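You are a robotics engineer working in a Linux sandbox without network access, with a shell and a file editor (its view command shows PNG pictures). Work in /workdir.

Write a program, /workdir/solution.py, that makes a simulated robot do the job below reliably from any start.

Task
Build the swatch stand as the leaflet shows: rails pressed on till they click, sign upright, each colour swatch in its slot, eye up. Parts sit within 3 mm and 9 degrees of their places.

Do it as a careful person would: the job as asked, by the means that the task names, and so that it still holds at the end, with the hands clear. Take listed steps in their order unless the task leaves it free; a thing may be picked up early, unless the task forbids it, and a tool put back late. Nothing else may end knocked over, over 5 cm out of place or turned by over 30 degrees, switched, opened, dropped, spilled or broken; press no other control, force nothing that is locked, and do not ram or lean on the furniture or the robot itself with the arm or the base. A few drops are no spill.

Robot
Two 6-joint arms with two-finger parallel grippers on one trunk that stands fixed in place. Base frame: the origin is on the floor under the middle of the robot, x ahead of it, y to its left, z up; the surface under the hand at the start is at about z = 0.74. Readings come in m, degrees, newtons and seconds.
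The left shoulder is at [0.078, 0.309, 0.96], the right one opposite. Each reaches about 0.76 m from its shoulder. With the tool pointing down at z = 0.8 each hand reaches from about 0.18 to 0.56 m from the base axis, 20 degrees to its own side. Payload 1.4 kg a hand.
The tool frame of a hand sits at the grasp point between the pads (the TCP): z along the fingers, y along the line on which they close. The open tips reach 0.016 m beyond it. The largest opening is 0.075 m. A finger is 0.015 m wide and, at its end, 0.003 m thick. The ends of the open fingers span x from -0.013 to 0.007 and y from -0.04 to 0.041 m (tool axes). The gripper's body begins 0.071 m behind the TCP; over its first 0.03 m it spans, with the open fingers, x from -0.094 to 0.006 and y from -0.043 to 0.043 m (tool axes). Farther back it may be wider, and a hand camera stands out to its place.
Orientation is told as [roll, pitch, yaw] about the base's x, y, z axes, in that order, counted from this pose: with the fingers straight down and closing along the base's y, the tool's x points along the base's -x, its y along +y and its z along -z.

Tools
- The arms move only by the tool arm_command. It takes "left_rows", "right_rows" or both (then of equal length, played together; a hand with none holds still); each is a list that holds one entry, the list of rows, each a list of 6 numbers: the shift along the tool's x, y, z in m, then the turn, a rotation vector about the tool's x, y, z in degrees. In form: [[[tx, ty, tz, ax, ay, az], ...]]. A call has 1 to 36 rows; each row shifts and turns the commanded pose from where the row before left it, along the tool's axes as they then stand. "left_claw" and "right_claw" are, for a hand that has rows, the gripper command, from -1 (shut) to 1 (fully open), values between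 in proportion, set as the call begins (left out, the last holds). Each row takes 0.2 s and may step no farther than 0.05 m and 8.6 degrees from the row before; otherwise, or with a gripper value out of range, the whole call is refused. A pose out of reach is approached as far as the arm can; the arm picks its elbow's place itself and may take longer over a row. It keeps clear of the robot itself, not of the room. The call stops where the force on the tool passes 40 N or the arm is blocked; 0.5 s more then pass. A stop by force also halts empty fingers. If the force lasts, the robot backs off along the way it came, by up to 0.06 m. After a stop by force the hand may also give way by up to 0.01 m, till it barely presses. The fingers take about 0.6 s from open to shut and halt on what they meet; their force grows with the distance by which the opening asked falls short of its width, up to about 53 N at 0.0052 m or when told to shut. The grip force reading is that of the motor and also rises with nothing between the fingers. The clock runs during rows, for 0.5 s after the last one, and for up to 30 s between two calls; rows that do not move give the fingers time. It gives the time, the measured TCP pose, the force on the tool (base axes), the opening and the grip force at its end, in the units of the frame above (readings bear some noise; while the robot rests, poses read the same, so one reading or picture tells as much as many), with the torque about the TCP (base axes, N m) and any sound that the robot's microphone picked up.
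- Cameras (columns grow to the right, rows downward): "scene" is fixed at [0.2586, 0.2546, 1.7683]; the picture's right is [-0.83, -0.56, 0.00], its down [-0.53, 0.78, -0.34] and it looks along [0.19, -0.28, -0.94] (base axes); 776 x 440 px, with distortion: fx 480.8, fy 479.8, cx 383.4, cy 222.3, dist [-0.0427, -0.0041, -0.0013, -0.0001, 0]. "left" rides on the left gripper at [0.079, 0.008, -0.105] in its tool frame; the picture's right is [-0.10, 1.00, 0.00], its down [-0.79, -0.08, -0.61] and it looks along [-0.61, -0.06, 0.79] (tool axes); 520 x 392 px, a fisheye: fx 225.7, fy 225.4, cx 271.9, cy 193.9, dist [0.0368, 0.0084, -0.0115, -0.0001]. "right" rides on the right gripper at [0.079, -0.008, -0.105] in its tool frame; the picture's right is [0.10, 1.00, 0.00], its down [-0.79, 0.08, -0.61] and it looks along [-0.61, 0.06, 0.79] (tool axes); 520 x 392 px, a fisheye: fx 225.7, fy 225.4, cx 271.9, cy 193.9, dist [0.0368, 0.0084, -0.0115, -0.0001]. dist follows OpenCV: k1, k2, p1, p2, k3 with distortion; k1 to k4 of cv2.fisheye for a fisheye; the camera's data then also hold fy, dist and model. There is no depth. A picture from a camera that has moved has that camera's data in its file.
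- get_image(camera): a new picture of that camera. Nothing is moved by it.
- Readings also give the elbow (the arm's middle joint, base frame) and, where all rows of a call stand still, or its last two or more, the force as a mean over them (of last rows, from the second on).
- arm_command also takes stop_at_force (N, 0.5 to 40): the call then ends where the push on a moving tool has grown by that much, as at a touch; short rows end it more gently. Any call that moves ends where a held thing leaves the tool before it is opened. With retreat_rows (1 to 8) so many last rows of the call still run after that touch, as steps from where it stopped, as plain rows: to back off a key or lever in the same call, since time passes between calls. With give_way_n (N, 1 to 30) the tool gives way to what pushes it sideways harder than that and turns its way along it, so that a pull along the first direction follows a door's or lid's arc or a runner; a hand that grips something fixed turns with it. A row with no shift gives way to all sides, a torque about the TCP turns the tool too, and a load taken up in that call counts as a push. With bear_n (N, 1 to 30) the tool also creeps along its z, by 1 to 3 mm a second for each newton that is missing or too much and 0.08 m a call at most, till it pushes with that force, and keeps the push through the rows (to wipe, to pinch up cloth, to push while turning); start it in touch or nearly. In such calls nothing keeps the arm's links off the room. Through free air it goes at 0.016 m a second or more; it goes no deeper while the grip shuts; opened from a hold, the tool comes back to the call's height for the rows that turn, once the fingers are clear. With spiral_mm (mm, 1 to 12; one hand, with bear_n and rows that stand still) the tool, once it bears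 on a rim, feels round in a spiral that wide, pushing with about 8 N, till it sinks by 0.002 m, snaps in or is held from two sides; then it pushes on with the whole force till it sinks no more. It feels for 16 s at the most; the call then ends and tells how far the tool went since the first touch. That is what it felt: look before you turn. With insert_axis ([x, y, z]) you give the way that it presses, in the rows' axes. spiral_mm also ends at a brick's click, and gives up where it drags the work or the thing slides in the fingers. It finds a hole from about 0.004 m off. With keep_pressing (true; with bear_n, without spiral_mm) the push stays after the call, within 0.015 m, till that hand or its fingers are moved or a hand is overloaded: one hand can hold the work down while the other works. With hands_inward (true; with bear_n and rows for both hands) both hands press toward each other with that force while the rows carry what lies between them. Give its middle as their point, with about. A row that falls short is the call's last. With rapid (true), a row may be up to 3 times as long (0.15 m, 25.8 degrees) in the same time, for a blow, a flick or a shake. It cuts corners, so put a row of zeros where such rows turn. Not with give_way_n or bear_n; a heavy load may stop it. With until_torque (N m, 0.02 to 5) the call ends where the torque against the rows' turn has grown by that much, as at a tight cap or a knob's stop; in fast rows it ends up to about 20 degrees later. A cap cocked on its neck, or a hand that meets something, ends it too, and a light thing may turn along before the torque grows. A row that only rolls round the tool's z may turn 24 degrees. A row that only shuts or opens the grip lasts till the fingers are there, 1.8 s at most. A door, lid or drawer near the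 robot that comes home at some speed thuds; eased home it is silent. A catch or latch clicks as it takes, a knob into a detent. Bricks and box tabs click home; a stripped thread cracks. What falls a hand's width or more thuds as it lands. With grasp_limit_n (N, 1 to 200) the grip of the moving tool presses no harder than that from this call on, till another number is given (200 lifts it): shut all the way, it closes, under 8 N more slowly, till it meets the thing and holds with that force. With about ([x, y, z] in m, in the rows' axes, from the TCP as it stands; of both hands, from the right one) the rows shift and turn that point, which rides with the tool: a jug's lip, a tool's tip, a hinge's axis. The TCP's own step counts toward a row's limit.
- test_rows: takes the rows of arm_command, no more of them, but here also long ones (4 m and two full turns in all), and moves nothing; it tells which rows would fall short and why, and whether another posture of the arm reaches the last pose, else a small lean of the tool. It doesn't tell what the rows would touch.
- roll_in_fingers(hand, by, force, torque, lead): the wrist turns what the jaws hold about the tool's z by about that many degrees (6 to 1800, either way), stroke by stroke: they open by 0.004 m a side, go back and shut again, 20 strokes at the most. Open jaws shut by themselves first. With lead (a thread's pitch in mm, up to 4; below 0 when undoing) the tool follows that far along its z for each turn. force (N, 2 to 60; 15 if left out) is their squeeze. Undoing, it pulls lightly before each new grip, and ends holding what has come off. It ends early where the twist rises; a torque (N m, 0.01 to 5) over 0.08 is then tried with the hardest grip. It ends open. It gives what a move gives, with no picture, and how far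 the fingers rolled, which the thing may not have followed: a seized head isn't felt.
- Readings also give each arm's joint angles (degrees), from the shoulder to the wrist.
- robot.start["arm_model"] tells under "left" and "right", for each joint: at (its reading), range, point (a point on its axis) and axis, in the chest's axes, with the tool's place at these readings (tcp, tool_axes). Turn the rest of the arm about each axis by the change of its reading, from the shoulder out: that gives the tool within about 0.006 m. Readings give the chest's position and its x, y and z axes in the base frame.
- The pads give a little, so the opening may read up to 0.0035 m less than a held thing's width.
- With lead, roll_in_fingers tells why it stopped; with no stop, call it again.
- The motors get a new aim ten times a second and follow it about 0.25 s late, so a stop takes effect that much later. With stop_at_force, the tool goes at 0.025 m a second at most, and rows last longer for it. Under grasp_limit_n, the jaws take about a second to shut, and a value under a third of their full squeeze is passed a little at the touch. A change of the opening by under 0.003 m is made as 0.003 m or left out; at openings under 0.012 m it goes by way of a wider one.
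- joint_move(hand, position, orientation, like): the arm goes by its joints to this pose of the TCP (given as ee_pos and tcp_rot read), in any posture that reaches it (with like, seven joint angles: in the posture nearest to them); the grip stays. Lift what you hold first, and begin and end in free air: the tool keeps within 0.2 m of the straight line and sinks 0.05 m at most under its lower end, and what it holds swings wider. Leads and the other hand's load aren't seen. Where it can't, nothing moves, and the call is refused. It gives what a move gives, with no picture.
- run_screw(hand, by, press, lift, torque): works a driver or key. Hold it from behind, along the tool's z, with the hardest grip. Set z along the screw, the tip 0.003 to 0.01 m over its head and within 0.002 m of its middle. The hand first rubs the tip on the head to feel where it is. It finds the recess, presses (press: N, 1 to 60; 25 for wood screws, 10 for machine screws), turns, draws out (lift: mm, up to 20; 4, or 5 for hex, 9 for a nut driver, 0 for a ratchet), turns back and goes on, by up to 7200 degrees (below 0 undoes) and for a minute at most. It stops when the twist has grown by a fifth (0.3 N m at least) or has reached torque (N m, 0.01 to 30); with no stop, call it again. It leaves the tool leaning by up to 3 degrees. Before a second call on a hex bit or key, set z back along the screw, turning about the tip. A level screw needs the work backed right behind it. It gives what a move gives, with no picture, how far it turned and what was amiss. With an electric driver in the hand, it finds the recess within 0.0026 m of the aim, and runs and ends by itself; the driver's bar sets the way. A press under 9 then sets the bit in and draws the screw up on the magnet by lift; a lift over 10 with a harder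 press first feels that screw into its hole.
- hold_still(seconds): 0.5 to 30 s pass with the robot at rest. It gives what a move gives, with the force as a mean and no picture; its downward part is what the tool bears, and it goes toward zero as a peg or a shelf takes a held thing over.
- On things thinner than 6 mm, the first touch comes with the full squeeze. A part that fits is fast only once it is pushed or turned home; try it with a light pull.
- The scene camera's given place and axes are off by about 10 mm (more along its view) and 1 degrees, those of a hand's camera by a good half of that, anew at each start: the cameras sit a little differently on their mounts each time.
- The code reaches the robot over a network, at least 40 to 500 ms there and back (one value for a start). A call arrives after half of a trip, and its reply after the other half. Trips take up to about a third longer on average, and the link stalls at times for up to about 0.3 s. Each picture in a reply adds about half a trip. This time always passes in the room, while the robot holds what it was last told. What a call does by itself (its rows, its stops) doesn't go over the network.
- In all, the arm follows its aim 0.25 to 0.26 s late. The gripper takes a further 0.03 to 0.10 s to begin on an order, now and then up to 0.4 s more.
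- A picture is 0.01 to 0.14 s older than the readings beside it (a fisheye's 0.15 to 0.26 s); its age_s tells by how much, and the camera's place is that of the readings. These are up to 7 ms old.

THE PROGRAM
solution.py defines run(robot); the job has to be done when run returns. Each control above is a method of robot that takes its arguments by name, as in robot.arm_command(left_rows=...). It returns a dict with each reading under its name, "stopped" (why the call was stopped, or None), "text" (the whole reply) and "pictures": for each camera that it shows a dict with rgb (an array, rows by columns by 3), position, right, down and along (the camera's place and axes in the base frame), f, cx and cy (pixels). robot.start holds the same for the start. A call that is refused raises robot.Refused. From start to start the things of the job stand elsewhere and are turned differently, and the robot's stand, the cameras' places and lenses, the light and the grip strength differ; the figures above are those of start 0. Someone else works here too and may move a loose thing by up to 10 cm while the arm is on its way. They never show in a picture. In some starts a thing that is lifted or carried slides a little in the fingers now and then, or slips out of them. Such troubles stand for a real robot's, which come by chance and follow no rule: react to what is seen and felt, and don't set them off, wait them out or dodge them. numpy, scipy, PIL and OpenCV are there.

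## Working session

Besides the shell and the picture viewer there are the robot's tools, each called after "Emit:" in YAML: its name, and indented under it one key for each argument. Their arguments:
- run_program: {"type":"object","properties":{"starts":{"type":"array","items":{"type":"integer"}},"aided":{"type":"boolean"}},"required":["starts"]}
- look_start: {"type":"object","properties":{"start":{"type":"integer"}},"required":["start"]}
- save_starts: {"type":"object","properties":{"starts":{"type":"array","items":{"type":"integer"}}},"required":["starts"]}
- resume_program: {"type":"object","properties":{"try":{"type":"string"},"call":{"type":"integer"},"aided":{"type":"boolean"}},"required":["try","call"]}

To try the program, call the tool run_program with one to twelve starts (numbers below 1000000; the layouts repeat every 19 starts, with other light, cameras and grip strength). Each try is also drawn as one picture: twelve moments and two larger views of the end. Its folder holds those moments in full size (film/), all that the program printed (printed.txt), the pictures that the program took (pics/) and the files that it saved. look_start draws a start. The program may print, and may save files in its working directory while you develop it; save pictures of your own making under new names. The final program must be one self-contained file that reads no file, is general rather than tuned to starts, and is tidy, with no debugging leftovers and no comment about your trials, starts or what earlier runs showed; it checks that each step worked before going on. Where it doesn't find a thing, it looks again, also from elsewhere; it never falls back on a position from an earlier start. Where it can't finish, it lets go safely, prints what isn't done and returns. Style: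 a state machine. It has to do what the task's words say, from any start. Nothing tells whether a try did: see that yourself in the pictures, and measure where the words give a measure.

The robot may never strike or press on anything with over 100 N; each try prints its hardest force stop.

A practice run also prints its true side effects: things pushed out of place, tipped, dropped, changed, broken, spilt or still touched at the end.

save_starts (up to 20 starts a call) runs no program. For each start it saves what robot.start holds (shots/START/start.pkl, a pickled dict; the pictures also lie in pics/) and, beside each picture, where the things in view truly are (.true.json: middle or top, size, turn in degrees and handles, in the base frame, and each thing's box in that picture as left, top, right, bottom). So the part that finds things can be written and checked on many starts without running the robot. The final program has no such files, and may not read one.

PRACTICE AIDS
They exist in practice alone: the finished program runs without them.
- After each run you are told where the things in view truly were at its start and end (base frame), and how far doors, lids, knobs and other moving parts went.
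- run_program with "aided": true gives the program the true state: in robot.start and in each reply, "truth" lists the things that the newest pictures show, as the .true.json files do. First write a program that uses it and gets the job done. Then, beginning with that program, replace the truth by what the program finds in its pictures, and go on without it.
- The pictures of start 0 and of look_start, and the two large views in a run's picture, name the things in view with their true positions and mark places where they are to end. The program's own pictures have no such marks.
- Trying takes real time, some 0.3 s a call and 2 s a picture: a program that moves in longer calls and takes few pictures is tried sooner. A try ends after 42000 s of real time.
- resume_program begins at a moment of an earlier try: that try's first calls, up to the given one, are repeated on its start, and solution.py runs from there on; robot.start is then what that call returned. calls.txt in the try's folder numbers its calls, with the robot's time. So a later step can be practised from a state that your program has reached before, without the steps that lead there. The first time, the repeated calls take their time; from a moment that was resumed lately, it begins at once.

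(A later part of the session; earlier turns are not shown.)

```bash
cd /workdir; cat src/b_rig.py
```

```text
from a_base import *

# ---------------------------------------------------------------- moving and looking

TIPS = np.array([3.0, 0.0, 14.0])
STILL = [0.0] * 6
DRAG = 0.15
EASE = np.array([1, 2, 3, 2, 1]) / 9
PUSHED = spread((1.5, 1.5, 0), (0, 0, 0.6))


class Trouble(Exception):
    """A step did not come out as it should; a thing may be lost and have to be found anew."""

    def __init__(self, message, lost=None):
        super().__init__(message)
        self.lost = lost


def between(A, B, step, turn):
    """Poses on the straight way from A to B, the last one being B."""
    shift, angle = distance(A, B)
    count = int(max(1, np.ceil(shift / step), np.ceil(angle / turn)))
    return [nudged(A, difference(A, B) * k / count) for k in range(1, count + 1)]


def eased(poses):
    """The same way in steps that grow at its start and shrink at its end, so that the soft joints do not swing."""
    shares = np.cumsum(np.convolve(np.ones(len(poses) - 1), EASE))
    steps = np.minimum(shares.astype(int), len(poses) - 2)
    return [nudged(poses[k], difference(poses[k], poses[k + 1]) * (share - k)) for k, share in zip(steps, shares)]


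def row_between(A, B):
    step = inv(A) @ B
    return [*map(float, step[:3, 3] / 1000), *map(float, Rotation.from_matrix(step[:3, :3]).as_rotvec(degrees=True))]


def tips_at(position, yaw=0, lean=0, tilt=0):
    """The tool pose that puts the middle of the fingertips at a place."""
    return tool_pose(position, yaw, lean, tilt) @ pose(-TIPS)


def looking_at(target, yaw, lean=25, reach=200):
    """The tool pose whose camera sees a place well clear of the fingers."""
    return tool_pose(target, yaw, lean) @ pose((0.31 * reach - 79, 0, 105 - 0.95 * reach))


@cache
def gripper_points(opening):
    """Points on the fingers, the gripper's body and its camera, in the tool's axes."""
    points = []
    for z in np.r_[15, 12:-61:-4]:
        rear, front = np.interp(-z, (-15, 24, 60), (-1.5, -38, -72)), np.interp(-z, (-15, -12), (3, 7.4))
        thick = np.interp(-z, (-15, 14, 52, 60), (2.5, 7.6, 23.4, 26))
        points += [(x, side * (opening / 2 + y), z) for x in np.linspace(rear, front, int((front - rear) / 4) + 2)
                   for y in (0, thick) for side in (-1, 1)]
    points += product(np.linspace(-94, 7, 9), np.linspace(-45, 45, 9), (-66,))
    points += product(np.linspace(55, 100, 4), (-25, 0, 25), (-85,))
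    return np.array(points)


def clearance(points, bodies):
    """Least distance from the points to the table and to the boxes of the bodies (below 0: inside)."""
    least = points[:, 2].min() - TABLE_Z
    for body in bodies:
        local = apply(inv(body.T), points)
        near = (np.maximum(body.low.min(0)[:3] - local, local - body.high.max(0)[:3]) < 25).all(1)
        if near.any():
            out = body.outside(points[near])
            least = min(least, (np.linalg.norm(np.maximum(out, 0), axis=2) + np.minimum(out.max(2), 0)).min())
    return least


class Rig:
    """The robot's two arms and cameras, and the things that have been found so far."""

    def __init__(self, robot):
        self.robot, self.belief, self.scene, self.unseen = robot, Belief(), [], []
        self.arms = [Arm(name, self.belief, robot.start) for name in ("left", "right")]
        self.ground = Frame(self.belief)
        self.reply, self.clicks, self.hands_gap = robot.start, 0, 185

    def note(self, *words):
        pass

    def other(self, arm):
        return self.arms[1 - self.arms.index(arm)]

    def play(self, arm, commands, opening=None, rest=3, **options):
        """Runs an arm through commanded poses. Returns whether it got to the last one."""
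        if opening is not None:
            options[arm.name + "_claw"] = float(np.clip(opening / 37.5 - 1, -1, 1))
        poses = [arm.command]
        for T in commands:
            poses += between(poses[-1], T, 48, 8.4)
        poses += [poses[-1]] * rest
        for first in range(0, len(poses) - 1, 36):
            some = poses[first:first + 37]
            rows = [STILL if A is B else row_between(A, B) for A, B in zip(some, some[1:])]
            self.reply = self.robot.arm_command(**{arm.name + "_rows": [rows]}, **options)
            arrived = self.take_reply(arm, some)
            if not arrived:
                break
        if arm.held and opening is None and arm.opening < arm.grip_width / 2:
            part, arm.held = arm.held, None
            part.put(None, part.T, np.zeros(6))
            raise Trouble(f"the {part.name} slipped out of the fingers", part)
        if "meet the other arm" in self.reply["text"]:
            self.hands_gap += 15
            raise Trouble("the arms are in each other's way")
        return arrived

    def take_reply(self, arm, poses):
        """Notes the readings, any click, and the pose that the arm is now commanded to."""
        for each in self.arms:
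            each.read(self.reply)
        self.clicks += bool(re.search("heard:.*(snap|click)", self.reply["text"]))
        short = re.search(r"out of reach.*?row (\d+).*?short by ([\d.]+) m and ([\d.]+)", self.reply["text"])
        if self.reply["stopped"]:
            arm.command, arm.heading = arm.reading, np.zeros(6)
        elif short:
            A, B = poses[int(short[1]) - 1], poses[int(short[1])]
            shift, angle = distance(A, B)
            missing = (1000 * float(short[2]) + 5 * float(short[3])) / (shift + 5 * angle + 1e-6)
            arm.command, arm.astray = nudged(A, difference(A, B) * max(0, 1 - missing)), True
        else:
            arm.command = poses[-1]
        return not (self.reply["stopped"] or short)

    def move(self, arm, *targets, pace=30, free=True, load=0, **options):
        """Takes the true tool through the targets on straight lines, leading each joint by its friction.
        With a load (N), the held part bears down and is dragged along."""
        poses, commands, start = [arm.T], [], arm.joints
        for T in targets:
            poses += between(poses[-1], T, pace, pace / 5)
        joints = start
        for before, T in zip(poses, poses[1:]):
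            goal = arm.aim(T)
            arm.heading = np.where(np.abs(goal - joints) > 0.04, np.sign(goal - joints), arm.heading)
            lead = arm.heading * (arm.friction + BACKLASH) + arm.slack
            if load:
                lead += arm.wind_up(load * (DRAG * unit((T - before)[:3, 3] + 1e-9) - UP), arm.held.T[:3, 3])
            commands.append(arm.commanded(goal + lead))
            start, joints = joints, goal
        arrived = self.play(arm, eased([arm.command, *commands]), **options)
        if arrived and free and not load and not arm.astray:
            arm.learn_lag(arm.joints - start)
        return arrived

    def push(self, arm, forces):
        """Presses the fingertips straight down with each force (N) in turn."""
        commands = [arm.commanded(arm.joints + arm.wind_up(-force * UP, apply(arm.T, TIPS))) for force in forces]
        self.play(arm, [shifted(T, (max(0, 2 - frame_room(T)), 0, 0)) for T in commands])
        arm.heading = np.zeros(6)

    def outline(self, arm, opening):
        """Points on a gripper and on what it holds, in the tool's axes."""
        load = [apply(arm.held.mean, arm.held.points[::6])] if arm.held else []
        return np.vstack([gripper_points(round(opening)), *load])

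    def obstacles(self, arm):
        return [body for body in self.scene + self.unseen if body is not arm.held]

    def travel(self, arm, goal, opening=None):
        """Goes to a pose by the joints, as far over and in front of the things on the table as needed."""
        points, things, plans = self.outline(arm, max(opening or 0, arm.opening)), self.obstacles(arm), []
        start = arm.T
        enough = min(20, *(clearance(apply(T, points), things) - 2 for T in (start, goal)))
        for rise, back in sorted(product((0, 30, 60, 100), (0, 50, 100, 160)), key=sum):
            top = max(start[2, 3], goal[2, 3]) + rise
            stops = [shifted(T, (-np.clip(T[0, 3] - 380, 0, back), 0, top - T[2, 3])) for T in (start, goal)] if rise + back else []
            if any(arm.room(T) < 1 for T in stops):
                continue
            joints = [arm.inverse(T)[0] for T in (start, *stops, goal)]
            way = [arm.chain(q)[0] for a, b in zip(joints, joints[1:])
                   for q in np.linspace(a, b, int(np.abs(b - a).max() / 4) + 2)[1:]][:-1] + [goal]
            plans.append((min(min(clearance(apply(T, points), things), 20 + frame_room(T)) for T in way), way))
            if plans[-1][0] >= enough:
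                break
        self.move(arm, *max(plans, key=lambda plan: plan[0])[1], pace=45, opening=opening)
        if self.reply["stopped"] or distance(arm.T, goal)[0] > 40:
            raise Trouble("the arm was stopped on its way")
        if arm.astray:
            self.recommand(arm)

    def recommand(self, arm):
        """Gives an arm its commanded pose outright, which is only roughly known once a row has fallen short."""
        angles = Rotation.from_matrix(arm.command[:3, :3] @ TOOL_DOWN).as_euler("xyz", degrees=True)
        arm.astray = False
        self.reply = self.robot.joint_move(hand=arm.name, position=(arm.command[:3, 3] / 1000).tolist(),
                                           orientation=angles.tolist(), like=list(self.reply[arm.name + "_joint angles"]))
        self.take_reply(arm, [arm.command] * 2)

    def within_reach(self, arm, T, elbow=40):
        """The pose, drawn back toward the shoulder until it is within reach with the elbow bent this much."""
        for _ in range(40):
            if min(arm.inverse(T)[1], arm.inverse(arm.chain(arm.aim(T))[0])[1]) >= 2 and arm.aim(T)[2] >= elbow:
                break
            T = shifted(T, 4 * unit((arm.base - T[:3, 3]) * (1, 1, 0)))
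        return T

    def watch(self, arm, target):
        """Brings a hand's camera to its own side of a place, out of the other hand's way."""
        T = tool_pose(target + (-80, 205 * arm.side, 85), -25 * arm.side, 25) @ pose((-79, 0, 105))
        gap = arm.side * (arm.chain(arm.aim(T))[0] - self.other(arm).reading)[1, 3]
        T = shifted(T, (0, arm.side * max(0, self.hands_gap - gap), 0))
        if distance(arm.T, T)[0] > 25 or arm.side * (T - arm.T)[1, 3] > 8:
            self.travel(arm, T, 0)

    def settle(self, arm, T, within=1.0, tries=3):
        """Repeats a move until the readings are at its goal."""
        for _ in range(tries):
            shift, angle = distance(arm.T, T)
            if shift < within and angle < within / 2:
                return
            self.move(arm, T)

    def grip(self, arm, opening, **options):
        self.play(arm, [], opening, rest=1, **options)

    def look(self, arm):
        """A picture taken once the arm has come to rest."""
        for _ in range(3):
            time.sleep(0.3)
            picture = self.robot.get_image(camera=arm.name)["pictures"][arm.name]
            if distance(camera_pose(picture), arm.reading @ arm.mount)[0] < 2.5:
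                break
            self.play(arm, [])
        view, other = View(arm, picture, self.scene), self.other(arm)
        if np.linalg.norm((other.T - arm.T)[:3, 3]) < 300:
            points = gripper_points(round(other.opening))
            _, y, z = points.T
            for piece in (z < -55, (z > -61) & (y <= 0), (z > -61) & (y >= 0)):
                view.hide(apply(other.T, points[piece]))
        view.take_tints([body for body in self.scene if body.kind == "swatch"], self.scene)
        return view

    def see(self, view, *bodies, need=0.4):
        """Fits bodies to a view. Returns the agreement, or 0 if it is less than needed."""
        score = fit(view, bodies, lambda: Marks.on_bodies(view, bodies, self.scene), need)
        return score * (score >= need)

    def follow(self, view, bodies, sigmas, pivot=None):
        """Like see, but while the fit is poor allows for ever wider motions of the first body."""
        start, before, best, result = self.belief.save(), bodies[0].mean, 0.0, None
        for sigma in sigmas:
            bodies[0].loosen(sigma, pivot)
            score = self.see(view, *bodies)
            shift, angle = distance(before, bodies[0].mean)
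            if score > max(best + 0.06, 0.35 + (shift + angle) / 80):
                best, result = score, self.belief.save()
            self.belief.restore(start)
            if best > 0.72:
                break
        self.belief.restore(result or start)
        return best

    def turn_over(self, view, part, margin):
        """Fits a part to a view as it is and turned over about its middle, which leaves its outline much the same.
        Keeps the way that explains more edges, and returns whether that is the turned one."""
        start, results, middle = self.belief.save(), [], part.height / 2 * UP
        for turn, doubt in ((np.eye(3), 0), (rx(180), margin)):
            part.mean = part.mean @ pose(middle, turn) @ pose(-middle)
            part.loosen(spread(1, 1))
            if self.see(view, part, need=0.5):
                results.append((Marks.on_bodies(view, [part], self.scene).evidence() - doubt, bool(doubt), self.belief.save()))
            self.belief.restore(start)
        self.note("turn", [r[:2] for r in results])
        _, turned, result = max(results, key=lambda result: result[0], default=(0, False, start))
        self.belief.restore(result)
        return turned

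    def keep_track(self, view, bodies):
        """Fits something that stands free, with what sits in it, to a view. While the fit is poor, allows that it
        was pushed, that the arm is off, and that it stands elsewhere. Raises Trouble if it does, or is not found."""
        body, start, before = bodies[0], self.belief.save(), bodies[0].T
        best, result = 0.0, None
        for doubt in (None, "pushed", "arm", "moved"):
            body.loosen(PUSHED * (doubt == "pushed"))
            self.belief.loosen(view.arm.block[12:], 6 * PLAY_SIGMA * (doubt == "arm"))
            if doubt == "moved":
                poses = [pose(before[:3, 3], rz(turn) @ before[:3, :3]) for turn in range(-24, 25, 4)]
                hunt([view], body, self.scene, poses, grid(110, 110, 5, 5), 0.5)
            else:
                self.see(view, *bodies, need=0.05)
            marks = Marks.on_bodies(view, bodies, self.scene)
            evidence = marks.evidence()
            if evidence > max(1.07 * best + 5, 0.12 * len(marks)):
                best, result = evidence, self.belief.save()
                self.note("track", doubt, evidence, len(marks)) if doubt else None
            self.belief.restore(start)
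            if result and marks.score() > {None: 0.72, "pushed": 0.55}.get(doubt, 1):
                break
        if not result:
            raise Trouble(f"the {body.name} is not where it was", body)
        self.belief.restore(result)
        if np.any(np.greater(distance(before, body.T), (15, 6))):
            raise Trouble(f"the {body.name} has moved")
```

```bash
cd /workdir; sed -n 1,400p src/c_job.py
```

```text
from b_rig import *

# ---------------------------------------------------------------- the job

LEAN = 20
WORK_PLACE, WORK_YAW = np.array([345, -5, TABLE_Z]), 180
FALLEN = spread((5, 5, 5), (4, 3, 3))
IN_SLOT = spread((0.5, 0.3, 0.2), (2.5, 0.5, 1))
IN_TRAY = IN_SLOT[[1, 0, 2, 4, 3, 5]]
IN_JAWS = spread((1.0, 0.15, 1.0), (0.5, 1.0, 0.5))
SLID = spread((0.5, 0.05, 0.5), (0.1, 0.5, 0.1))
CLICKED = spread(0.3, (0.5, 0.1, 0.1))
LET_GO = spread((0.6, 0.4, 3), (3, 1, 1))
HAND_OVER_X, HAND_OVER_Z = 420, 900
FEELING_SPOTS = ((0, 0), (0, 2), (0, -2), (2.5, -1), (2.5, 1.5), (-2.5, 1), (-2.5, -1.5), (0, -4), (0, 4))
COLOUR_NAMES = [name for row in ROWS.values() for name in row]
SIGN_TILT = 4
PATIENCE = 8


def resting_poses(rail, centre, yaws):
    """A rail standing and lying on either side, for each yaw."""
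    rests = [np.eye(4)] + [pose((0, side * rail.height / 2, 11), rx(90 * side)) for side in (-1, 1)]
    return [[pose(centre, rz(yaw)) @ rest for yaw in yaws] for rest in rests]


def standing(part):
    return part.T[2, 2] > 0.7


def rest_frame(part, up=UP):
    """A frame (in the part's axes) under the middle of the face that is down, and the part's width and height there."""
    size, local = (part.high[0] - part.low[0])[:3], up @ part.T[:3, :3]
    k = np.argmax(np.abs(local) * (part.kind == "swatch", 1, 1))
    z = np.sign(local[k]) * np.eye(3)[k]
    x = np.eye(3)[2 if part.kind == "swatch" and k < 2 else 0]
    y = np.cross(z, x)
    return pose(part.height / 2 * UP - size[k] / 2 * z, np.array([x, y, z]).T), size @ np.abs(y), size[k]


def side_room(points, bodies):
    """Least level distance from the points to anything that rises above them."""
    least = 25.0
    for body in bodies:
        out = body.outside(points)
        gaps = np.linalg.norm(np.maximum(out[..., :2], 0), axis=2) + np.minimum(out[..., :2].max(2), 0)
        least = min(least, np.where(out[..., 2] < 0, gaps, least).min())
    return least


class Grasp:
    """A tool pose T in a part's axes, with the way back from it and the width that the jaws will meet."""

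    def __init__(self, arm, part, T, back, width, poor):
        self.arm, self.part, self.T, self.back, self.width, self.poor = arm, part, T, back, width, poor
        self.opening = self.cost = None

    def before(self, step):
        return self.part.T @ shifted(self.T, self.back * step)


class Job(Rig):
    """The state machine: each state is a method that returns the next one, or raises Trouble."""

    def __init__(self, robot):
        super().__init__(robot)
        self.plinth, self.sign = make_plinth(self.belief), make_sign(self.belief)
        self.trays = {arm: make_tray(self.belief) for arm in self.arms}
        self.rails = {name: make_rail(self.belief, name) for name in ("low", "middle", "high")}
        self.swatches = [make_swatch(self.belief) for _ in COLOUR_NAMES]
        self.views, self.todo, self.done, self.lost = {}, [], [], []
        self.arm, self.troubles, self.slides, self.placing, self.homes = None, 0, 0, False, {}

    # ------------------------------------------------------------ finding things

    def park(self, arm):
        place = tool_pose((330, 340 * arm.side, 930 + 60 * (arm.held is self.sign)), 0, 10)
        if distance(arm.T, place)[0] > 25:
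            self.travel(arm, place)

    def middle(self):
        return np.mean([tray.T[1, 3] for tray in self.trays.values()])

    def calibrate(self):
        """Finds how each camera sits on its hand from pictures of the fingers."""
        for arm in self.arms:
            self.move(arm, tool_pose((310, 330 * arm.side, 900), 0, 0), opening=75)
            for opening in (75, 30):
                self.grip(arm, opening)
                view = self.look(arm)
                fit(view, [arm], lambda: Marks.on_fingers(view), 0.4)
        return self.find_trays

    def find_trays(self):
        for arm, tray in self.trays.items():
            if tray not in self.scene:
                self.find_tray(arm, tray)
        leaflet = make_leaflet(self.belief)
        leaflet.mean = pose(np.mean([tray.T[:3, 3] for tray in self.trays.values()], 0))
        self.unseen.append(leaflet)
        return self.find_parts

    def find_tray(self, arm, tray):
        """Finds a tray and the colours of its swatches, and keeps three pictures of it."""
        for x, y, yaw in ((430, 300, 0), (400, 240, 15), (400, 370, -15), (470, 300, 0)):
            self.move(arm, tool_pose((x, y * arm.side, 970), yaw * arm.side, 15), opening=75)
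            view = self.look(arm)
            poses = [pose((545, 305 * arm.side, TABLE_Z), rz(turn)) for turn in range(-15, 16, 3)]
            if hunt([view], tray, [], poses, grid(140, 180, 5, 5), 0.85, bonus=swatch_contrast):
                break
        else:
            raise Trouble(f"the {arm.name} tray is not to be seen")
        swatches = [swatch for swatch in self.swatches if not swatch.parent][:len(TRAY_PLACES)]
        for swatch, place in zip(swatches, TRAY_PLACES):
            swatch.put(tray, pose((*place, TRAY_FLOOR), rz(-90)), IN_TRAY)
        self.scene += [tray, *swatches]
        self.views[tray] = [view]
        self.name_swatches()
        self.see(view, tray, *swatches)
        view.camera = Pin(tray, view.camera.T)
        for side in (1, -1):
            self.move(arm, self.within_reach(arm, tool_pose(apply(tray.T, (-45, 10 * side, 150)), 70 * side, 10)))
            view = self.look(arm)
            if self.see(view, tray, *swatches):
                view.camera = Pin(tray, view.camera.T)
                self.views[tray].append(view)
        self.name_swatches()
        self.move(arm, tool_pose((330, 340 * arm.side, 930), 0, 10))

    def name_swatches(self):
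        found = [swatch for swatch in self.swatches if swatch.parent]
        colours = [swatch_colour(self.views[swatch.parent], swatch) for swatch in found]
        for swatch, name in zip(found, name_colours(colours, COLOUR_NAMES)):
            swatch.name, swatch.colour[:] = name + " swatch", COLOURS[name]
        self.note([s.name[:5] for s in found], np.array(colours[-6:]).round().tolist())

    def find_parts(self):
        """Finds the sign and the rails in the pictures of the trays."""
        def stand_sign(tray):
            self.sign.put(tray, pose((SIGN_STRIP_X, 0, TRAY_FLOOR), rz(-90)), IN_TRAY)
            return sum(Marks.on_bodies(view, [self.sign], self.scene + [self.sign]).score() for view in self.views[tray])

        self.note("sign", [stand_sign(t) for t in self.trays.values()])
        tray = max(self.trays.values(), key=stand_sign)
        stand_sign(tray)
        tray.box((SIGN_STRIP_X - 7, -95, TRAY_FLOOR), (SIGN_STRIP_X + 7, 95, STRIP_TOP), "tray")
        self.scene.append(self.sign)
        start, sightings = self.belief.save(), []
        for rail, (tray, views) in product(self.rails.values(), self.views.items()):
            for poses in resting_poses(rail, apply(tray.T, (55, 0, TRAY_FLOOR)), yaw_of(tray.T) + np.arange(-114, -65, 6)):
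                if hunt(views, rail, self.scene, poses, grid(65, 36, 4, 6, tray.T[:3, :3]), 0.33, tries=3, bonus=apart_from(self.scene, rail)):
                    evidence = sum(Marks.on_bodies(view, [rail], self.scene + [rail]).evidence() for view in views)
                    sightings.append((evidence, rail, views, rail.T))
                self.belief.restore(start)
        self.note([(round(e), r.name[0], T[:3, 3].round().tolist()) for e, r, _, T in sightings])
        for _, rail, views, T in sorted(sightings, key=lambda sighting: -sighting[0]):
            if rail not in self.scene and choose(views, rail, self.scene, [T], ON_LEVEL, 0.25, apart_from(self.scene, rail)):
                self.scene.append(rail)
        self.lost = [rail for rail in self.rails.values() if rail not in self.scene]
        for rail in self.lost:
            rail.mean = pose((500, self.middle(), TABLE_Z))
        self.views = {}
        return self.read_leaflet

    def read_leaflet(self):
        """Gives each part its seat and puts the parts in the leaflet's order."""
        for row, rail in self.rails.items():
            rail.holder, rail.seat = self.plinth, pose((0, RAIL_Y[row], RAIL_Z))
        named = {swatch.name: swatch for swatch in self.swatches}
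        self.todo = list(self.rails.values())
        for row, names in ROWS.items():
            for name, x in zip(names, SLOT_X):
                swatch = named[name + " swatch"]
                swatch.holder, swatch.seat = self.rails[row], pose((x, 0, RAIL_HEIGHT[row] - SLOT_DEPTH))
                self.todo.append(swatch)
        self.sign.holder, self.sign.seat = self.plinth, pose((0, RIDGE_Y, RIDGE_TOP - RIDGE_DEPTH))
        self.todo.append(self.sign)
        return self.find_plinth

    def find_plinth(self):
        self.plinth.mean = pose((470, self.middle(), TABLE_Z))
        for arm in self.arms:
            self.move(arm, tool_pose((460, self.middle() + 70 * arm.side, 950), -25 * arm.side, 25))
            view = self.look(arm)
            self.see(view, *family(self.trays[arm], self.scene))
            poses = [self.plinth.T @ pose(rotation=rz(yaw)) for yaw in range(0, 360, 6)]
            if self.plinth in self.scene:
                self.keep_track(view, [self.plinth])
            elif hunt([view], self.plinth, self.scene, poses, grid(170, 130, 8, 8), 0.55, blur=3):
                self.scene.append(self.plinth)
            self.park(arm)
        if self.plinth not in self.scene:
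            self.lost.insert(0, self.plinth)
        return self.search

    def look_around(self, place, thing):
        """Pictures of a place from up to three sides, each tied to the things that are known there."""
        views, known = [], [body for body in self.scene if body not in family(thing, self.scene)]
        for arm in sorted((arm for arm in self.arms if not arm.held), key=lambda arm: np.linalg.norm(arm.base - place)):
            bearing = np.degrees(np.arctan2(*(place - arm.base)[1::-1])) + 7 * self.troubles - 15
            for turn in (0, 60, -60):
                T = self.within_reach(arm, looking_at(place, bearing + turn, 20, 290))
                if len(views) < 3 and arm.room(T) > 0 and clearance(apply(T, gripper_points(75)), self.obstacles(arm)) > 12:
                    self.park(self.other(arm))
                    self.travel(arm, T, 75)
                    views.append(self.look(arm))
                    for holder in (body for body in (*self.trays.values(), self.plinth) if body in known):
                        self.see(views[-1], *family(holder, known))
                    views[-1].camera = Pin(self.ground, views[-1].camera.T)
        return views

    def search(self):
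        """Finds whatever is lost: first around where it was, then all over the table."""
        while self.lost:
            thing = self.lost[0]
            last = np.r_[thing.T[:2, 3], TABLE_Z]
            others = [np.array([x, self.middle() + y, TABLE_Z]) for x in (330, 540) for y in (-300, 0, 300)]
            for place in [last] + sorted(others, key=lambda place: np.linalg.norm(place - last)):
                if self.locate(thing, place, self.look_around(place, thing)):
                    break
            else:
                raise Trouble(f"the {thing.name} is not to be seen")
            self.scene += [thing] * (thing not in self.scene)
            self.lost.remove(thing)
        return self.draw_plinth

    def locate(self, thing, place, views):
        """Looks for a thing in pictures of a place. Returns whether it was found."""
        guesses, sigma, need = [thing.T], FALLEN, 0.5
        if thing.kind == "rail":
            poses = sum(resting_poses(thing, place + 4 * UP, range(0, 180, 6)), [])
        elif thing.kind in ("plinth", "tray"):
            turns = range(0, 360, 6) if thing is self.plinth else range(-24, 25, 4)
            poses, sigma = [pose(place, rz(yaw_of(thing.T) + turn)) for turn in turns], ON_LEVEL
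        else:
            poses = []
        if thing.holder:
            guesses.append(thing.holder.T @ thing.seat)
        for view in views:
            guesses += distinct(scan(view, family(thing, self.scene), poses, grid(140, 140, 7, 7), 3), 8)
        score = choose(views, thing, self.scene, guesses, sigma, need) if views else 0
        self.note("located", thing.name, score, thing.T[:3, 3], yaw_of(thing.T), thing.T[:3, 2])
        return score > 0

    def observe(self, arm, part):
        """Takes a picture, fits the things near the hand and then the part. Returns how well that fits."""
        view = self.look(arm)
        needed = self.plinth if part.parent in self.arms and part is self.arm.held and self.placing else part.parent
        for holder in (*self.trays.values(), self.plinth):
            bodies = [body for body in family(holder, self.scene) if body is not part]
            if needed in bodies:
                self.keep_track(view, bodies)
            elif holder is not part and np.linalg.norm((holder.T - arm.T)[:2, 3]) < 200:
                self.see(view, *bodies, need=0.55)
        if part.parent in self.arms:
            edge_on = part.parent is arm and part.kind != "rail"
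            return self.follow(view, [part], [k * SLID for k in ((0,) if edge_on else (1, 5, 14))], TIPS)
        if part.parent:
            return self.see(view, *family(part, self.scene))
        self.keep_track(view, family(part, self.scene))

    # ------------------------------------------------------------ setting the plinth

    def work_room(self, T):
        """The least margin with which both hands reach the seats of a plinth that stands at T."""
        places = [(x, RAIL_Y[row], RAIL_Z + RAIL_HEIGHT[row] + 90) for row in ("low", "high") for x in SLOT_X[::3]]
        places += [(8, RAIL_Y[row], RAIL_Z + 4) for row in self.rails if self.rails[row] in self.todo]
        return min(arm.room(T @ tips_at(place, 180, LEAN)) for place in places for arm in self.arms)

    def work_pose(self):
        """Where the plinth is best worked on: between the trays, its front to the left."""
        rim = np.array([(x, y, 6) for x in np.linspace(-210, 105, 22) for y in np.linspace(-92, 92, 13)])
        things = [body for body in self.scene if not body.parent and body is not self.plinth]
        poses = [pose(WORK_PLACE + step, rz(WORK_YAW)) for step in sorted(grid(20, 100, 10, 10), key=np.linalg.norm)]
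        return max(poses, key=lambda T: min(self.work_room(T), 20) + 5 * min(side_room(apply(T, rim), things), 10))

    def plinth_way(self, goal):
        start = self.plinth.T
        if abs(wrap(WORK_YAW - yaw_of(start))) < 15 and start[0, 3] < goal[0, 3] + 30:
            return between(start, goal, 10, 3)
        open_place = pose((WORK_PLACE[0] + 20, self.middle(), TABLE_Z), start[:3, :3])
        turned = pose(open_place[:3, 3], goal[:3, :3])
        return between(start, open_place, 10, 5) + between(open_place, turned, 10, 5) + between(turned, goal, 10, 5)

    def plan_slide(self, body, way):
        """A hold on one of its bars that takes a body far along its way, and how far."""
        plans, free = [], [arm for arm in self.arms if not arm.held]
        for arm, (bar, width), x, yaw, lean, tilt in product(free, body.bars, (0, -35, 35, -70, 70, -88, 88), (0, 180), (LEAN, 5, 35), range(-24, 25, 8)):
            grasp = Grasp(arm, body, bar @ tips_at((x, 0, 0.2 * abs(tilt)), yaw, lean, tilt), UP, width, False)
            room = min(arm.room(grasp.before(0)), arm.room(grasp.before(30)))
            if room > 5:
                steps = next((k for k, T in enumerate(way) if arm.room(T @ grasp.T) < 8 or tilt and T[0, 3] < WORK_PLACE[0] + 90), len(way))
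                worth = min(steps, 25) + 0.3 * steps + 5 * (steps == len(way)) - abs(tilt) - abs(x) / 20 - abs(lean - LEAN) / 10 + min(room, 20) / 10
                plans.append((worth, steps, grasp))
        for _, steps, grasp in sorted(plans, key=lambda plan: -plan[0]):
            grasp.opening = grasp.width + 22
            points = gripper_points(grasp.opening)
            if steps and min(clearance(apply(grasp.before(step), points), self.obstacles(grasp.arm)) for step in (0, 25)) > 0:
                return grasp, steps
        raise Trouble(f"there is no way to slide the {body.name}", body)

    def slide(self, body, way):
        """Slides the plinth or a tray over the table, as far along a way as one hold allows."""
        grasp, steps = self.plan_slide(body, way)
        self.note("plan", body.name, grasp.arm.name, steps, len(way), grasp.T[:3, 3], grasp.T[:3, 2], way[-1][:2, 3])
        arm, across = grasp.arm, unit(grasp.T[:3, 1] * (1, 1, 0))
        self.park(self.other(arm))
        self.close_in(grasp, 85)
        self.shut(grasp)
        held = inv(body.T) @ arm.T
        held = shifted(held, across * (across @ (grasp.T - held)[:3, 3]))
        self.move(arm, *[shifted(T @ held, UP) for T in way[:steps]], pace=15, free=False)
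        at = arm.T @ inv(held)
        body.put(None, pose((*at[:2, 3], TABLE_Z), rz(yaw_of(at))), ON_LEVEL)
        self.grip(arm, grasp.opening)
        self.move(arm, self.within_reach(arm, shifted(arm.T, 60 * UP)))
        self.observe(arm, body)

    def draw_plinth(self):
        """Slides and turns the plinth until both hands can work on it."""
        goal, turn = self.work_pose(), abs(wrap(WORK_YAW - yaw_of(self.plinth.T)))
        self.note("room", self.work_room(goal), self.work_room(self.plinth.T), turn)
        if turn < 8 and self.work_room(self.plinth.T) > min(self.work_room(goal) - 8, 15) - 2 * self.slides:
            return self.next_part
        self.count_slide()
        self.slide(self.plinth, self.plinth_way(goal))
        for arm in self.arms:
            self.park(arm)
        return self.draw_plinth

    def count_slide(self):
        self.slides += 1
        if self.slides > 16:
            raise Trouble("sliding does not bring things within reach")

    def draw_tray(self):
        """Slides a tray nearer, until the next part can be drawn straight up out of its slot."""
        part = self.todo[0]
        tray, start = part.parent, part.parent.mean
        rim = np.array([(x, y, 6) for x in np.linspace(-127, 127, 13) for y in (-135, 135)])
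        for length, bearing in product(range(10, 200, 10), (0, -15, 15, -30, 30)):
            step = -rz(bearing)[:, 0]
            tray.mean = shifted(start, length * step)
            if side_room(apply(tray.T, rim), [self.plinth]) > 0 and self.plan_grasp(part, 1.5 + length / 50):
                break
        else:
            tray.mean = start
            raise Trouble("there is no way to take the " + part.name, part)
        tray.mean = start
        self.homes.setdefault(tray, start)
        self.count_slide()
        self.slide(tray, between(start, shifted(start, (length + 10) * step), 10, 3))
        return self.pick

    def return_trays(self):
        """Slides the trays that were drawn nearer back to where they stood."""
        for tray, home in self.homes.items():
            if distance(tray.T, home)[0] > 20:
                self.count_slide()
                self.slide(tray, between(tray.T, home, 10, 3))
                return self.return_trays
        return self.inspect

    # ------------------------------------------------------------ taking parts

    def next_part(self):
        if not self.todo:
            return self.return_trays
        part, self.placing = self.todo[0], False
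        if part.parent not in self.arms:
            if part.kind != "rail" and self.at_seat(part):
                part.put(part.holder, part.seat, LET_GO)
                return self.check
            return self.pick if standing(part) else self.read_part
        self.arm = part.parent
        if part.mean[2, 2] < -0.7:
            return self.carry
        return self.hand_over if self.rights(self.arm, part, inv(part.mean)) else self.set_down

    def read_part(self):
        """Looks at a part that lies to see which way its slots or its eye point."""
        part = self.todo[0]
        middle, things = apply(part.T, part.height / 2 * UP), self.scene + self.unseen
        for turn, reach, side, arm in product((0, 25, -25, 50, -50), (190, 230), (90, -90), self.arms):
            T = looking_at(middle, yaw_of(part.T) + side + turn, 25, reach)
            if arm.room(T) > 5 and clearance(apply(T, gripper_points(75)), things) > 10:
                self.park(self.other(arm))
                self.travel(arm, T, 75)
                self.observe(arm, part)
                self.turn_over(self.look(arm), part, 0.1)
                break
        return self.pick

    def grasps(self, part):
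        """Ways to take a part from above, cheapest first: cost, place, bite, yaw, lean and tilt."""
        deepest = min(max(rest_frame(part)[2] - 3, 4), dict(rail=22, swatch=14, sign=16)[part.kind])
        if part.kind == "rail":
            spots = (0, 30, 60) if standing(part) else (55, 70, 85)
            places = {side * x: (x - spots[0]) / 10 for x in spots for side in (-1, 1)}
        else:
```

```bash
cd /workdir; sed -n 400,748p src/c_job.py
```

```text
        else:
            places = {0: 0} if standing(part) else {-12: 0, -18: 1, -5: 2}
        tilts = (-3, 0, 3) if part.parent else range(-33, 34, 3)
        return sorted((places[x] + abs(tilt) / 2 + abs(lean - LEAN) / 8 + 12 * (deepest / bite - 1), x, bite, yaw, lean, tilt)
                      for x, bite, yaw, lean, tilt in product(places, np.linspace(deepest, 3, 6), (0, 180), (LEAN, 5, -10), tilts))

    @staticmethod
    def rights(arm, part, T):
        """Whether handing a part over from a grasp leaves it more upright in the other hand."""
        if part.kind == "rail":
            return T[0, 3] * T[0, 0] < 0 and T[2, 1] * arm.side < 0.5
        return T[2, 0] > 0.7 and T[2, 3] < part.height / 2

    def serves(self, grasp):
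        """Whether a grasp suits what comes after it."""
        arm, part, T = grasp.arm, grasp.part, grasp.T
        if not standing(part):
            return self.rights(arm, part, T)
        if grasp.poor:
            return part.kind == "rail"
        if part is not self.sign and T[0, 0] < 0:
            T = pose(rotation=rz(180)) @ T
        return T[0, 0] > 0 and arm.room(part.holder.T @ part.seat @ self.upright(T)) > 0

    @staticmethod
    def upright(T):
        """A grasp as it is once the jaws have set the part's faces along their own."""
        return tips_at(apply(T, TIPS), 180, -np.degrees(np.arcsin(T[2, 0])))

    def plan_grasp(self, part, least=np.inf):
        """The cheapest grasp of a part that is within reach and clear of its neighbours, if there is one."""
        rest, width, height = rest_frame(part)
        best, things = None, self.scene + self.unseen
        for (cost, x, bite, yaw, lean, tilt), arm in product(self.grasps(part), self.arms):
            if cost >= least:
                break
            grasp = Grasp(arm, part, rest @ tips_at((x, 0, height - bite - width / 2 * abs(rx(tilt)[2, 1])), yaw, lean, tilt),
                          rest[:3, :3] @ rz(yaw) @ rx(tilt) @ UP, width, bite < min(7, height - 1) or abs(x) > 30 and standing(part))
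            way = [grasp.before(step) for step in (0, 10, 25)]
            if min(arm.room(way[0]), arm.room(way[2])) < 3 or not self.serves(grasp):
                continue
            for opening in np.minimum(width + np.array([16, 10, 24]), 75):
                gap = min(clearance(apply(T, gripper_points(opening)), things) for T in way)
                total = cost + 4 * max(0, 2.5 - gap) ** 2 + 0.2 * max(0, 6 - gap) + max(0, 3 - arm.room(way[0]) / 10)
                if gap > 0 and total < least:
                    best, least, grasp.opening, grasp.cost = grasp, total, opening, total
                    self.info = (x, bite, yaw, lean, tilt, gap)
        return best

    def close_in(self, grasp, far=60):
        """Brings the open jaws around a part, guided by pictures."""
        arm, part = grasp.arm, grasp.part
        self.travel(arm, self.within_reach(arm, grasp.before(far)), grasp.opening)
        for step, within in ((25, 2.5), (0, 1.5), (None, None)):
            self.observe(arm, part)
            if step == 0:
                self.settle(arm, grasp.before(25), 2.5, 1)
            if step is not None:
                self.move(arm, grasp.before(step), pace=10 + step)
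        self.settle(arm, grasp.before(0), 1.5, 2)

    def shut(self, grasp):
        self.grip(grasp.arm, 0)
        if not grasp.width - 3 < grasp.arm.opening < grasp.width + 6:
            self.grip(grasp.arm, grasp.opening)
            raise Trouble(f"the {grasp.part.name} is not between the fingers", grasp.part)

    def take(self, grasp):
        """Shuts the jaws, which sets the part's faces along their own."""
        arm, part = grasp.arm, grasp.part
        self.shut(grasp)
        T = inv(arm.T) @ part.T
        face = T[:3, np.abs(T[1, :3]).argmax()]
        turn = Rotation.align_vectors([(0, 1, 0)], [face * np.sign(face[1])])[0].as_matrix()
        T = shifted(pose(rotation=turn) @ shifted(T, -TIPS), TIPS)
        T[1, 3] -= apply(T, (0, 0, part.height / 2))[1]
        part.put(arm, T, IN_JAWS)
        arm.held, arm.grip_width = part, grasp.width

    def let_go(self, arm, holder, sigma):
        part, arm.held = arm.held, None
        part.put(holder, inv(holder.T) @ part.T if holder else part.T, sigma)
        self.grip(arm, min(arm.grip_width + 14, 75))

    def pick(self):
        part = self.todo[0]
        in_tray = part.parent in self.trays.values()
        grasp = self.plan_grasp(part, 8 if in_tray else np.inf)
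        if not grasp and in_tray:
            return self.draw_tray
        if not grasp:
            raise Trouble("there is no way to take the " + part.name, part)
        self.note("grasp", part.name, grasp.cost, grasp.arm.name, grasp.opening, np.round(self.info, 1))
        arm = self.arm = grasp.arm
        self.park(self.other(arm))
        self.close_in(grasp)
        self.take(grasp)
        if part.kind == "rail" and self.at_seat(part):
            return self.press
        if grasp.poor:
            return self.pull_free
        start = arm.T
        self.move(arm, self.within_reach(arm, shifted(start, 18 * UP), 0), pace=6, free=False, rest=0)
        self.move(arm, self.within_reach(arm, shifted(start, 65 * UP)), rest=1)
        return self.next_part

    def pull_free(self):
        """Slides a rail that is hemmed in to where the fingers have room beside it."""
        arm, part = self.arm, self.arm.held
        held, start, things = part.mean, part.T, self.obstacles(arm)
        foot = apply(start @ rest_frame(part)[0], [(x, y * rest_frame(part)[1], 5) for x in np.linspace(-99, 99, 23) for y in (-0.5, 0.5)])
        least, shift, part.parent = np.inf, np.zeros(3), None
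        for step in sorted(grid(20, 30, 20, 10, rz(yaw_of(start))), key=np.linalg.norm)[1:]:
            if arm.room(shifted(arm.T, step)) > 2 and min(side_room(foot + step * share, things) for share in (0.5, 1)) > 2:
                part.mean = shifted(start, step)
                grasp = self.plan_grasp(part, least - 1)
                if grasp:
                    least, shift = grasp.cost, step
        part.parent, part.mean = arm, held
        self.note("pull", shift, least)
        self.move(arm, shifted(arm.T, shift), pace=6, free=False)
        self.let_go(arm, None, ON_LEVEL)
        self.move(arm, self.within_reach(arm, shifted(arm.T, 50 * UP)))
        self.observe(arm, part)
        return self.pick

    def hand_over(self):
        """Turns a part that lay on its side halfway up and lets the other hand take it from its own side."""
        giver, taker, part = self.arm, self.other(self.arm), self.arm.held
        stage = pose((HAND_OVER_X, 0, HAND_OVER_Z), rx(45 * giver.side))
        rest, width, height = rest_frame(part, -giver.side * giver.T[:3, 1] if part.kind == "rail" else part.T[:3, 2])
        place = min((stage @ pose(rotation=rz(yaw)) @ inv(rest) for yaw in (0, 180)), key=lambda T: (T @ inv(part.mean))[2, 2])
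        spot = (-8, 0, max(height - 20, 3)) if part.kind == "rail" else (0, 0, height - 14)
        grasp = Grasp(taker, part, inv(place) @ stage @ tips_at(spot, 0, LEAN), rest[:3, 2], width, False)
        grasp.opening = width + 20
        self.travel(giver, place @ inv(part.mean))
        self.observe(giver, part)
        if part.kind == "rail":
            self.travel(taker, self.within_reach(taker, grasp.before(70)), grasp.opening)
            if self.turn_over(self.look(taker), part, 12):
                raise Trouble(f"the {part.name} is the other way up")
        self.close_in(grasp, 70)
        self.take(grasp)
        giver.held = None
        self.grip(giver, min(giver.grip_width + 24, 75))
        self.move(giver, giver.T @ pose((0, 0, -40)), giver.T @ pose((0, 0, -90)), pace=15)
        self.park(giver)
        self.observe(taker, part)
        return self.next_part

    def put_on_table(self, arm):
        """Sets what a hand holds down on a free place."""
        part = arm.held
        rest = rest_frame(part, -arm.T[:3, 2])[0]
        points, things = self.outline(arm, 60), self.obstacles(arm)
        poses = [pose((x, y * arm.side, TABLE_Z), rz(yaw)) @ inv(rest) @ inv(part.mean)
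                 for x, y, yaw in product((310, 270), (290, 350, 230, 410), (90, -90, 0, 180))]
        T = max(poses, key=lambda T: min(arm.room(T), clearance(apply(shifted(T, 25 * UP), points), things),
                                         side_room(apply(T @ part.mean, part.points), things), 15))
        self.park(self.other(arm))
        self.travel(arm, shifted(T, 50 * UP))
        self.move(arm, shifted(T, -2 * UP), pace=6, free=False)
        part.mean = inv(arm.T) @ T @ part.mean
        self.let_go(arm, None, ON_LEVEL)
        self.move(arm, shifted(arm.T, 60 * UP))
        return part

    def set_down(self):
        """Lays down a part that has to be taken another way."""
        self.observe(self.arm, self.put_on_table(self.arm))
        return self.next_part

    # ------------------------------------------------------------ placing parts

    def over_seat(self, part, height):
        """The tool pose that holds a part this far above its seat."""
        return part.holder.T @ shifted(part.seat, height * UP) @ inv(part.mean)

    def offset(self, part):
        """Shift (mm) and turn (degrees) of a part from its seat, in its holder's axes."""
        T = inv(part.holder.T) @ part.T
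        step = difference(part.seat, T @ pose(rotation=rz(180 * (T[0, 0] < 0 and part is not self.sign))))
        return np.r_[step[:3], np.degrees(step[3:])]

    def at_seat(self, part):
        return np.all(np.abs(self.offset(part)) < ((3, 3, 7, 8, 4, 3) if part.kind == "rail" else (2.5, 2.5, 4, 8.5, 5, 5)))

    def carry(self):
        """Brings a part over its seat, while the other hand watches how it sits in the fingers."""
        arm, part, self.placing = self.arm, self.arm.held, True
        if part is not self.sign and self.over_seat(part, 0)[0, 0] > 0:
            part.mean = part.mean @ pose(rotation=rz(180))
        watcher = self.other(arm)
        self.travel(arm, self.within_reach(arm, self.over_seat(part, part.depth + 55)))
        self.watch(watcher, apply(part.T, (0, 0, 20)))
        seen = self.observe(watcher, part)
        self.observe(arm, part)
        self.move(arm, self.over_seat(part, part.depth + 15))
        seen += self.observe(watcher, part)
        self.observe(arm, part)
        if not seen and self.troubles < 2:
            raise Trouble(f"the {part.name} is not to be seen in the fingers")
        return self.lead_in if part is self.sign else self.insert

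    def lead_in(self):
        """Dips one corner of the sign into the ridge, slides it to the slot's end and brings the other corner down."""
        arm, sign = self.arm, self.sign
        corner = np.array([sign.high[0, 0], 0, 0])

        def tipped(inset, aside, height, tilt=SIGN_TILT):
            return self.plinth.T @ sign.seat @ pose(corner + (-inset, aside, height), ry(tilt)) @ pose(-corner) @ inv(sign.mean)

        def corner_heights():
            self.observe(self.other(arm), sign)
            self.note("corners", self.offset(sign), apply(inv(self.plinth.T @ sign.seat) @ sign.T, corner))
            return apply(inv(self.plinth.T @ sign.seat) @ sign.T, [corner, -corner])[:, 2]

        for aside in -arm.side * np.array([0.7, 0.7, 2.5, -1.5]):
            self.move(arm, tipped(5, aside, sign.depth + 4), pace=6)
            self.observe(arm, sign)
            corner_heights()
            self.settle(arm, tipped(5, aside, sign.depth + 4), 0.8, 2)
            self.move(arm, tipped(5, aside, sign.depth - 7), pace=2, free=False)
            if corner_heights()[0] < sign.depth - 3.5:
                break
        else:
            raise Trouble("the sign's corner does not find the slot")
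        self.move(arm, tipped(-2, 0, sign.depth - 7), tipped(-2, 0, 3, 0), tipped(0, 0, 0, 0), pace=2, free=False)
        if corner_heights().max() > 5:
            raise Trouble("the sign does not go in")
        return self.release

    def insert(self):
        arm, part = self.arm, self.arm.held
        self.move(arm, self.over_seat(part, part.depth + 4))
        self.observe(arm, part)
        self.note("off", self.offset(part))
        self.settle(arm, self.over_seat(part, part.depth + 4), 1.2, 2)
        if distance(arm.T, self.over_seat(part, part.depth + 4))[0] > 6:
            raise Trouble(f"the {part.name} cannot be brought over its seat")
        self.move(arm, self.over_seat(part, 0), pace=3, free=False)
        self.note("in", self.offset(part))
        return self.feel

    def feel(self):
        """Circles and twists a part that stands on the rim, at one spot after the other, till it sinks in."""
        arm, part = self.arm, self.arm.held
        rim, spots = self.offset(part)[2], list(FEELING_SPOTS)
        while (here := self.offset(part))[2] > part.depth - (3 if part.kind == "rail" else 5.5):
            if not spots:
                raise Trouble(f"the {part.name} does not go in")
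            spot = spots.pop(0)
            middle = np.r_[here[:2] if here[2] < min(rim - 0.8, part.depth - 2) else spot, min(here[2], part.depth)]
            way = [pose(middle + 2 * rz(angle)[:, 1], rz(2 * np.sin(np.radians(1.5 * angle)))) for angle in range(0, 481, 30)]
            self.move(arm, *[part.holder.T @ part.seat @ T @ inv(part.mean) for T in (*way, pose(middle))], load=4.5)
            self.note("felt", spot, self.offset(part))
        return self.press if part.kind == "rail" else self.release

    def press(self):
        for force in (29, 37):
            if not self.clicks:
                self.push(self.arm, [*np.linspace(5, force, 7), force, force, force / 2, 2])
        if not self.clicks:
            raise Trouble(f"the {self.arm.held.name} does not click")
        return self.release

    def release(self):
        arm, part = self.arm, self.arm.held
        self.plinth.loosen(PUSHED)
        self.move(arm, shifted(arm.T, -self.offset(part)[2] * UP), free=False)
        self.note("let go", self.offset(part))
        self.let_go(arm, part.holder, IN_SLOT)
        part.put(part.holder, part.seat, CLICKED if part.kind == "rail" else LET_GO)
        self.move(arm, shifted(arm.T, 45 * UP), pace=15)
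        return self.check

    def in_place(self, part):
        """Looks at a part from the stand's front."""
        left = self.arms[0]
        self.watch(left, apply(part.T, (0, 0, part.height - 5)))
        seen = self.observe(left, part)
        self.note("left", seen, self.offset(part))
        return seen and self.at_seat(part)

    def check(self):
        """A rail has shown by its click that it is home; anything else has to be seen in its place."""
        part = self.todo[0]
        if part.kind == "rail":
            self.plinth.bars.append((shifted(part.seat, max(part.height - 16, 4) * UP), part.width))
        elif not self.in_place(part):
            raise Trouble(f"the {part.name} is not in its place", part)
        self.done.append(self.todo.pop(0))
        self.troubles = self.clicks = 0
        return self.next_part

    # ------------------------------------------------------------ ending and recovering

    def inspect(self):
        """Looks at every loose part of the finished stand once more."""
        self.park(self.arms[1])
        for part in sorted((part for part in self.done if part.kind != "rail"), key=lambda part: part.seat[0, 3]):
            part.put(part.holder, part.seat, LET_GO)
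            if not self.in_place(part):
                self.done.remove(part)
                self.todo.append(part)
                raise Trouble(f"the {part.name} has left its place", part)
        return self.finish

    def finish(self):
        for arm in self.arms:
            self.park(arm)

    def give_up(self):
        for arm in self.arms:
            if arm.held:
                self.put_on_table(arm)
        return self.finish

    def back_off(self):
        """Gets both hands clear; what they hold stays in them. After repeated trouble the arms are trusted less."""
        for arm in sorted(self.arms, key=lambda arm: bool(arm.held)):
            if self.troubles > 1:
                self.belief.fade(arm.block[:12], 0.9, np.r_[OFFSET_SIGMA, SAG_SIGMA])
            if arm.held:
                self.move(arm, self.within_reach(arm, shifted(arm.T, 50 * UP)), pace=15)
            elif clearance(apply(arm.T, gripper_points(round(arm.opening))), self.scene) < 20:
                self.move(arm, self.within_reach(arm, shifted(arm.T, -50 * arm.T[:3, 2])), pace=15)
            self.park(arm)
        if self.troubles > PATIENCE:
            return self.give_up
        return self.search if self.todo or self.done else self.find_trays

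    def step(self, state):
        return state()

    def run(self, state=None):
        state = state or self.calibrate
        while state:
            try:
                state = self.step(state)
            except (Trouble, self.robot.Refused) as trouble:
                self.note("TROUBLE", trouble)
                self.troubles += 1
                lost = getattr(trouble, "lost", None)
                if lost and lost.parent not in self.arms and lost not in self.lost:
                    self.lost.append(lost)
                state = self.back_off if self.troubles <= PATIENCE + 3 else None
        if self.todo or not self.done:
            print("Not done:", ", ".join(part.name for part in self.todo) or "everything")
```

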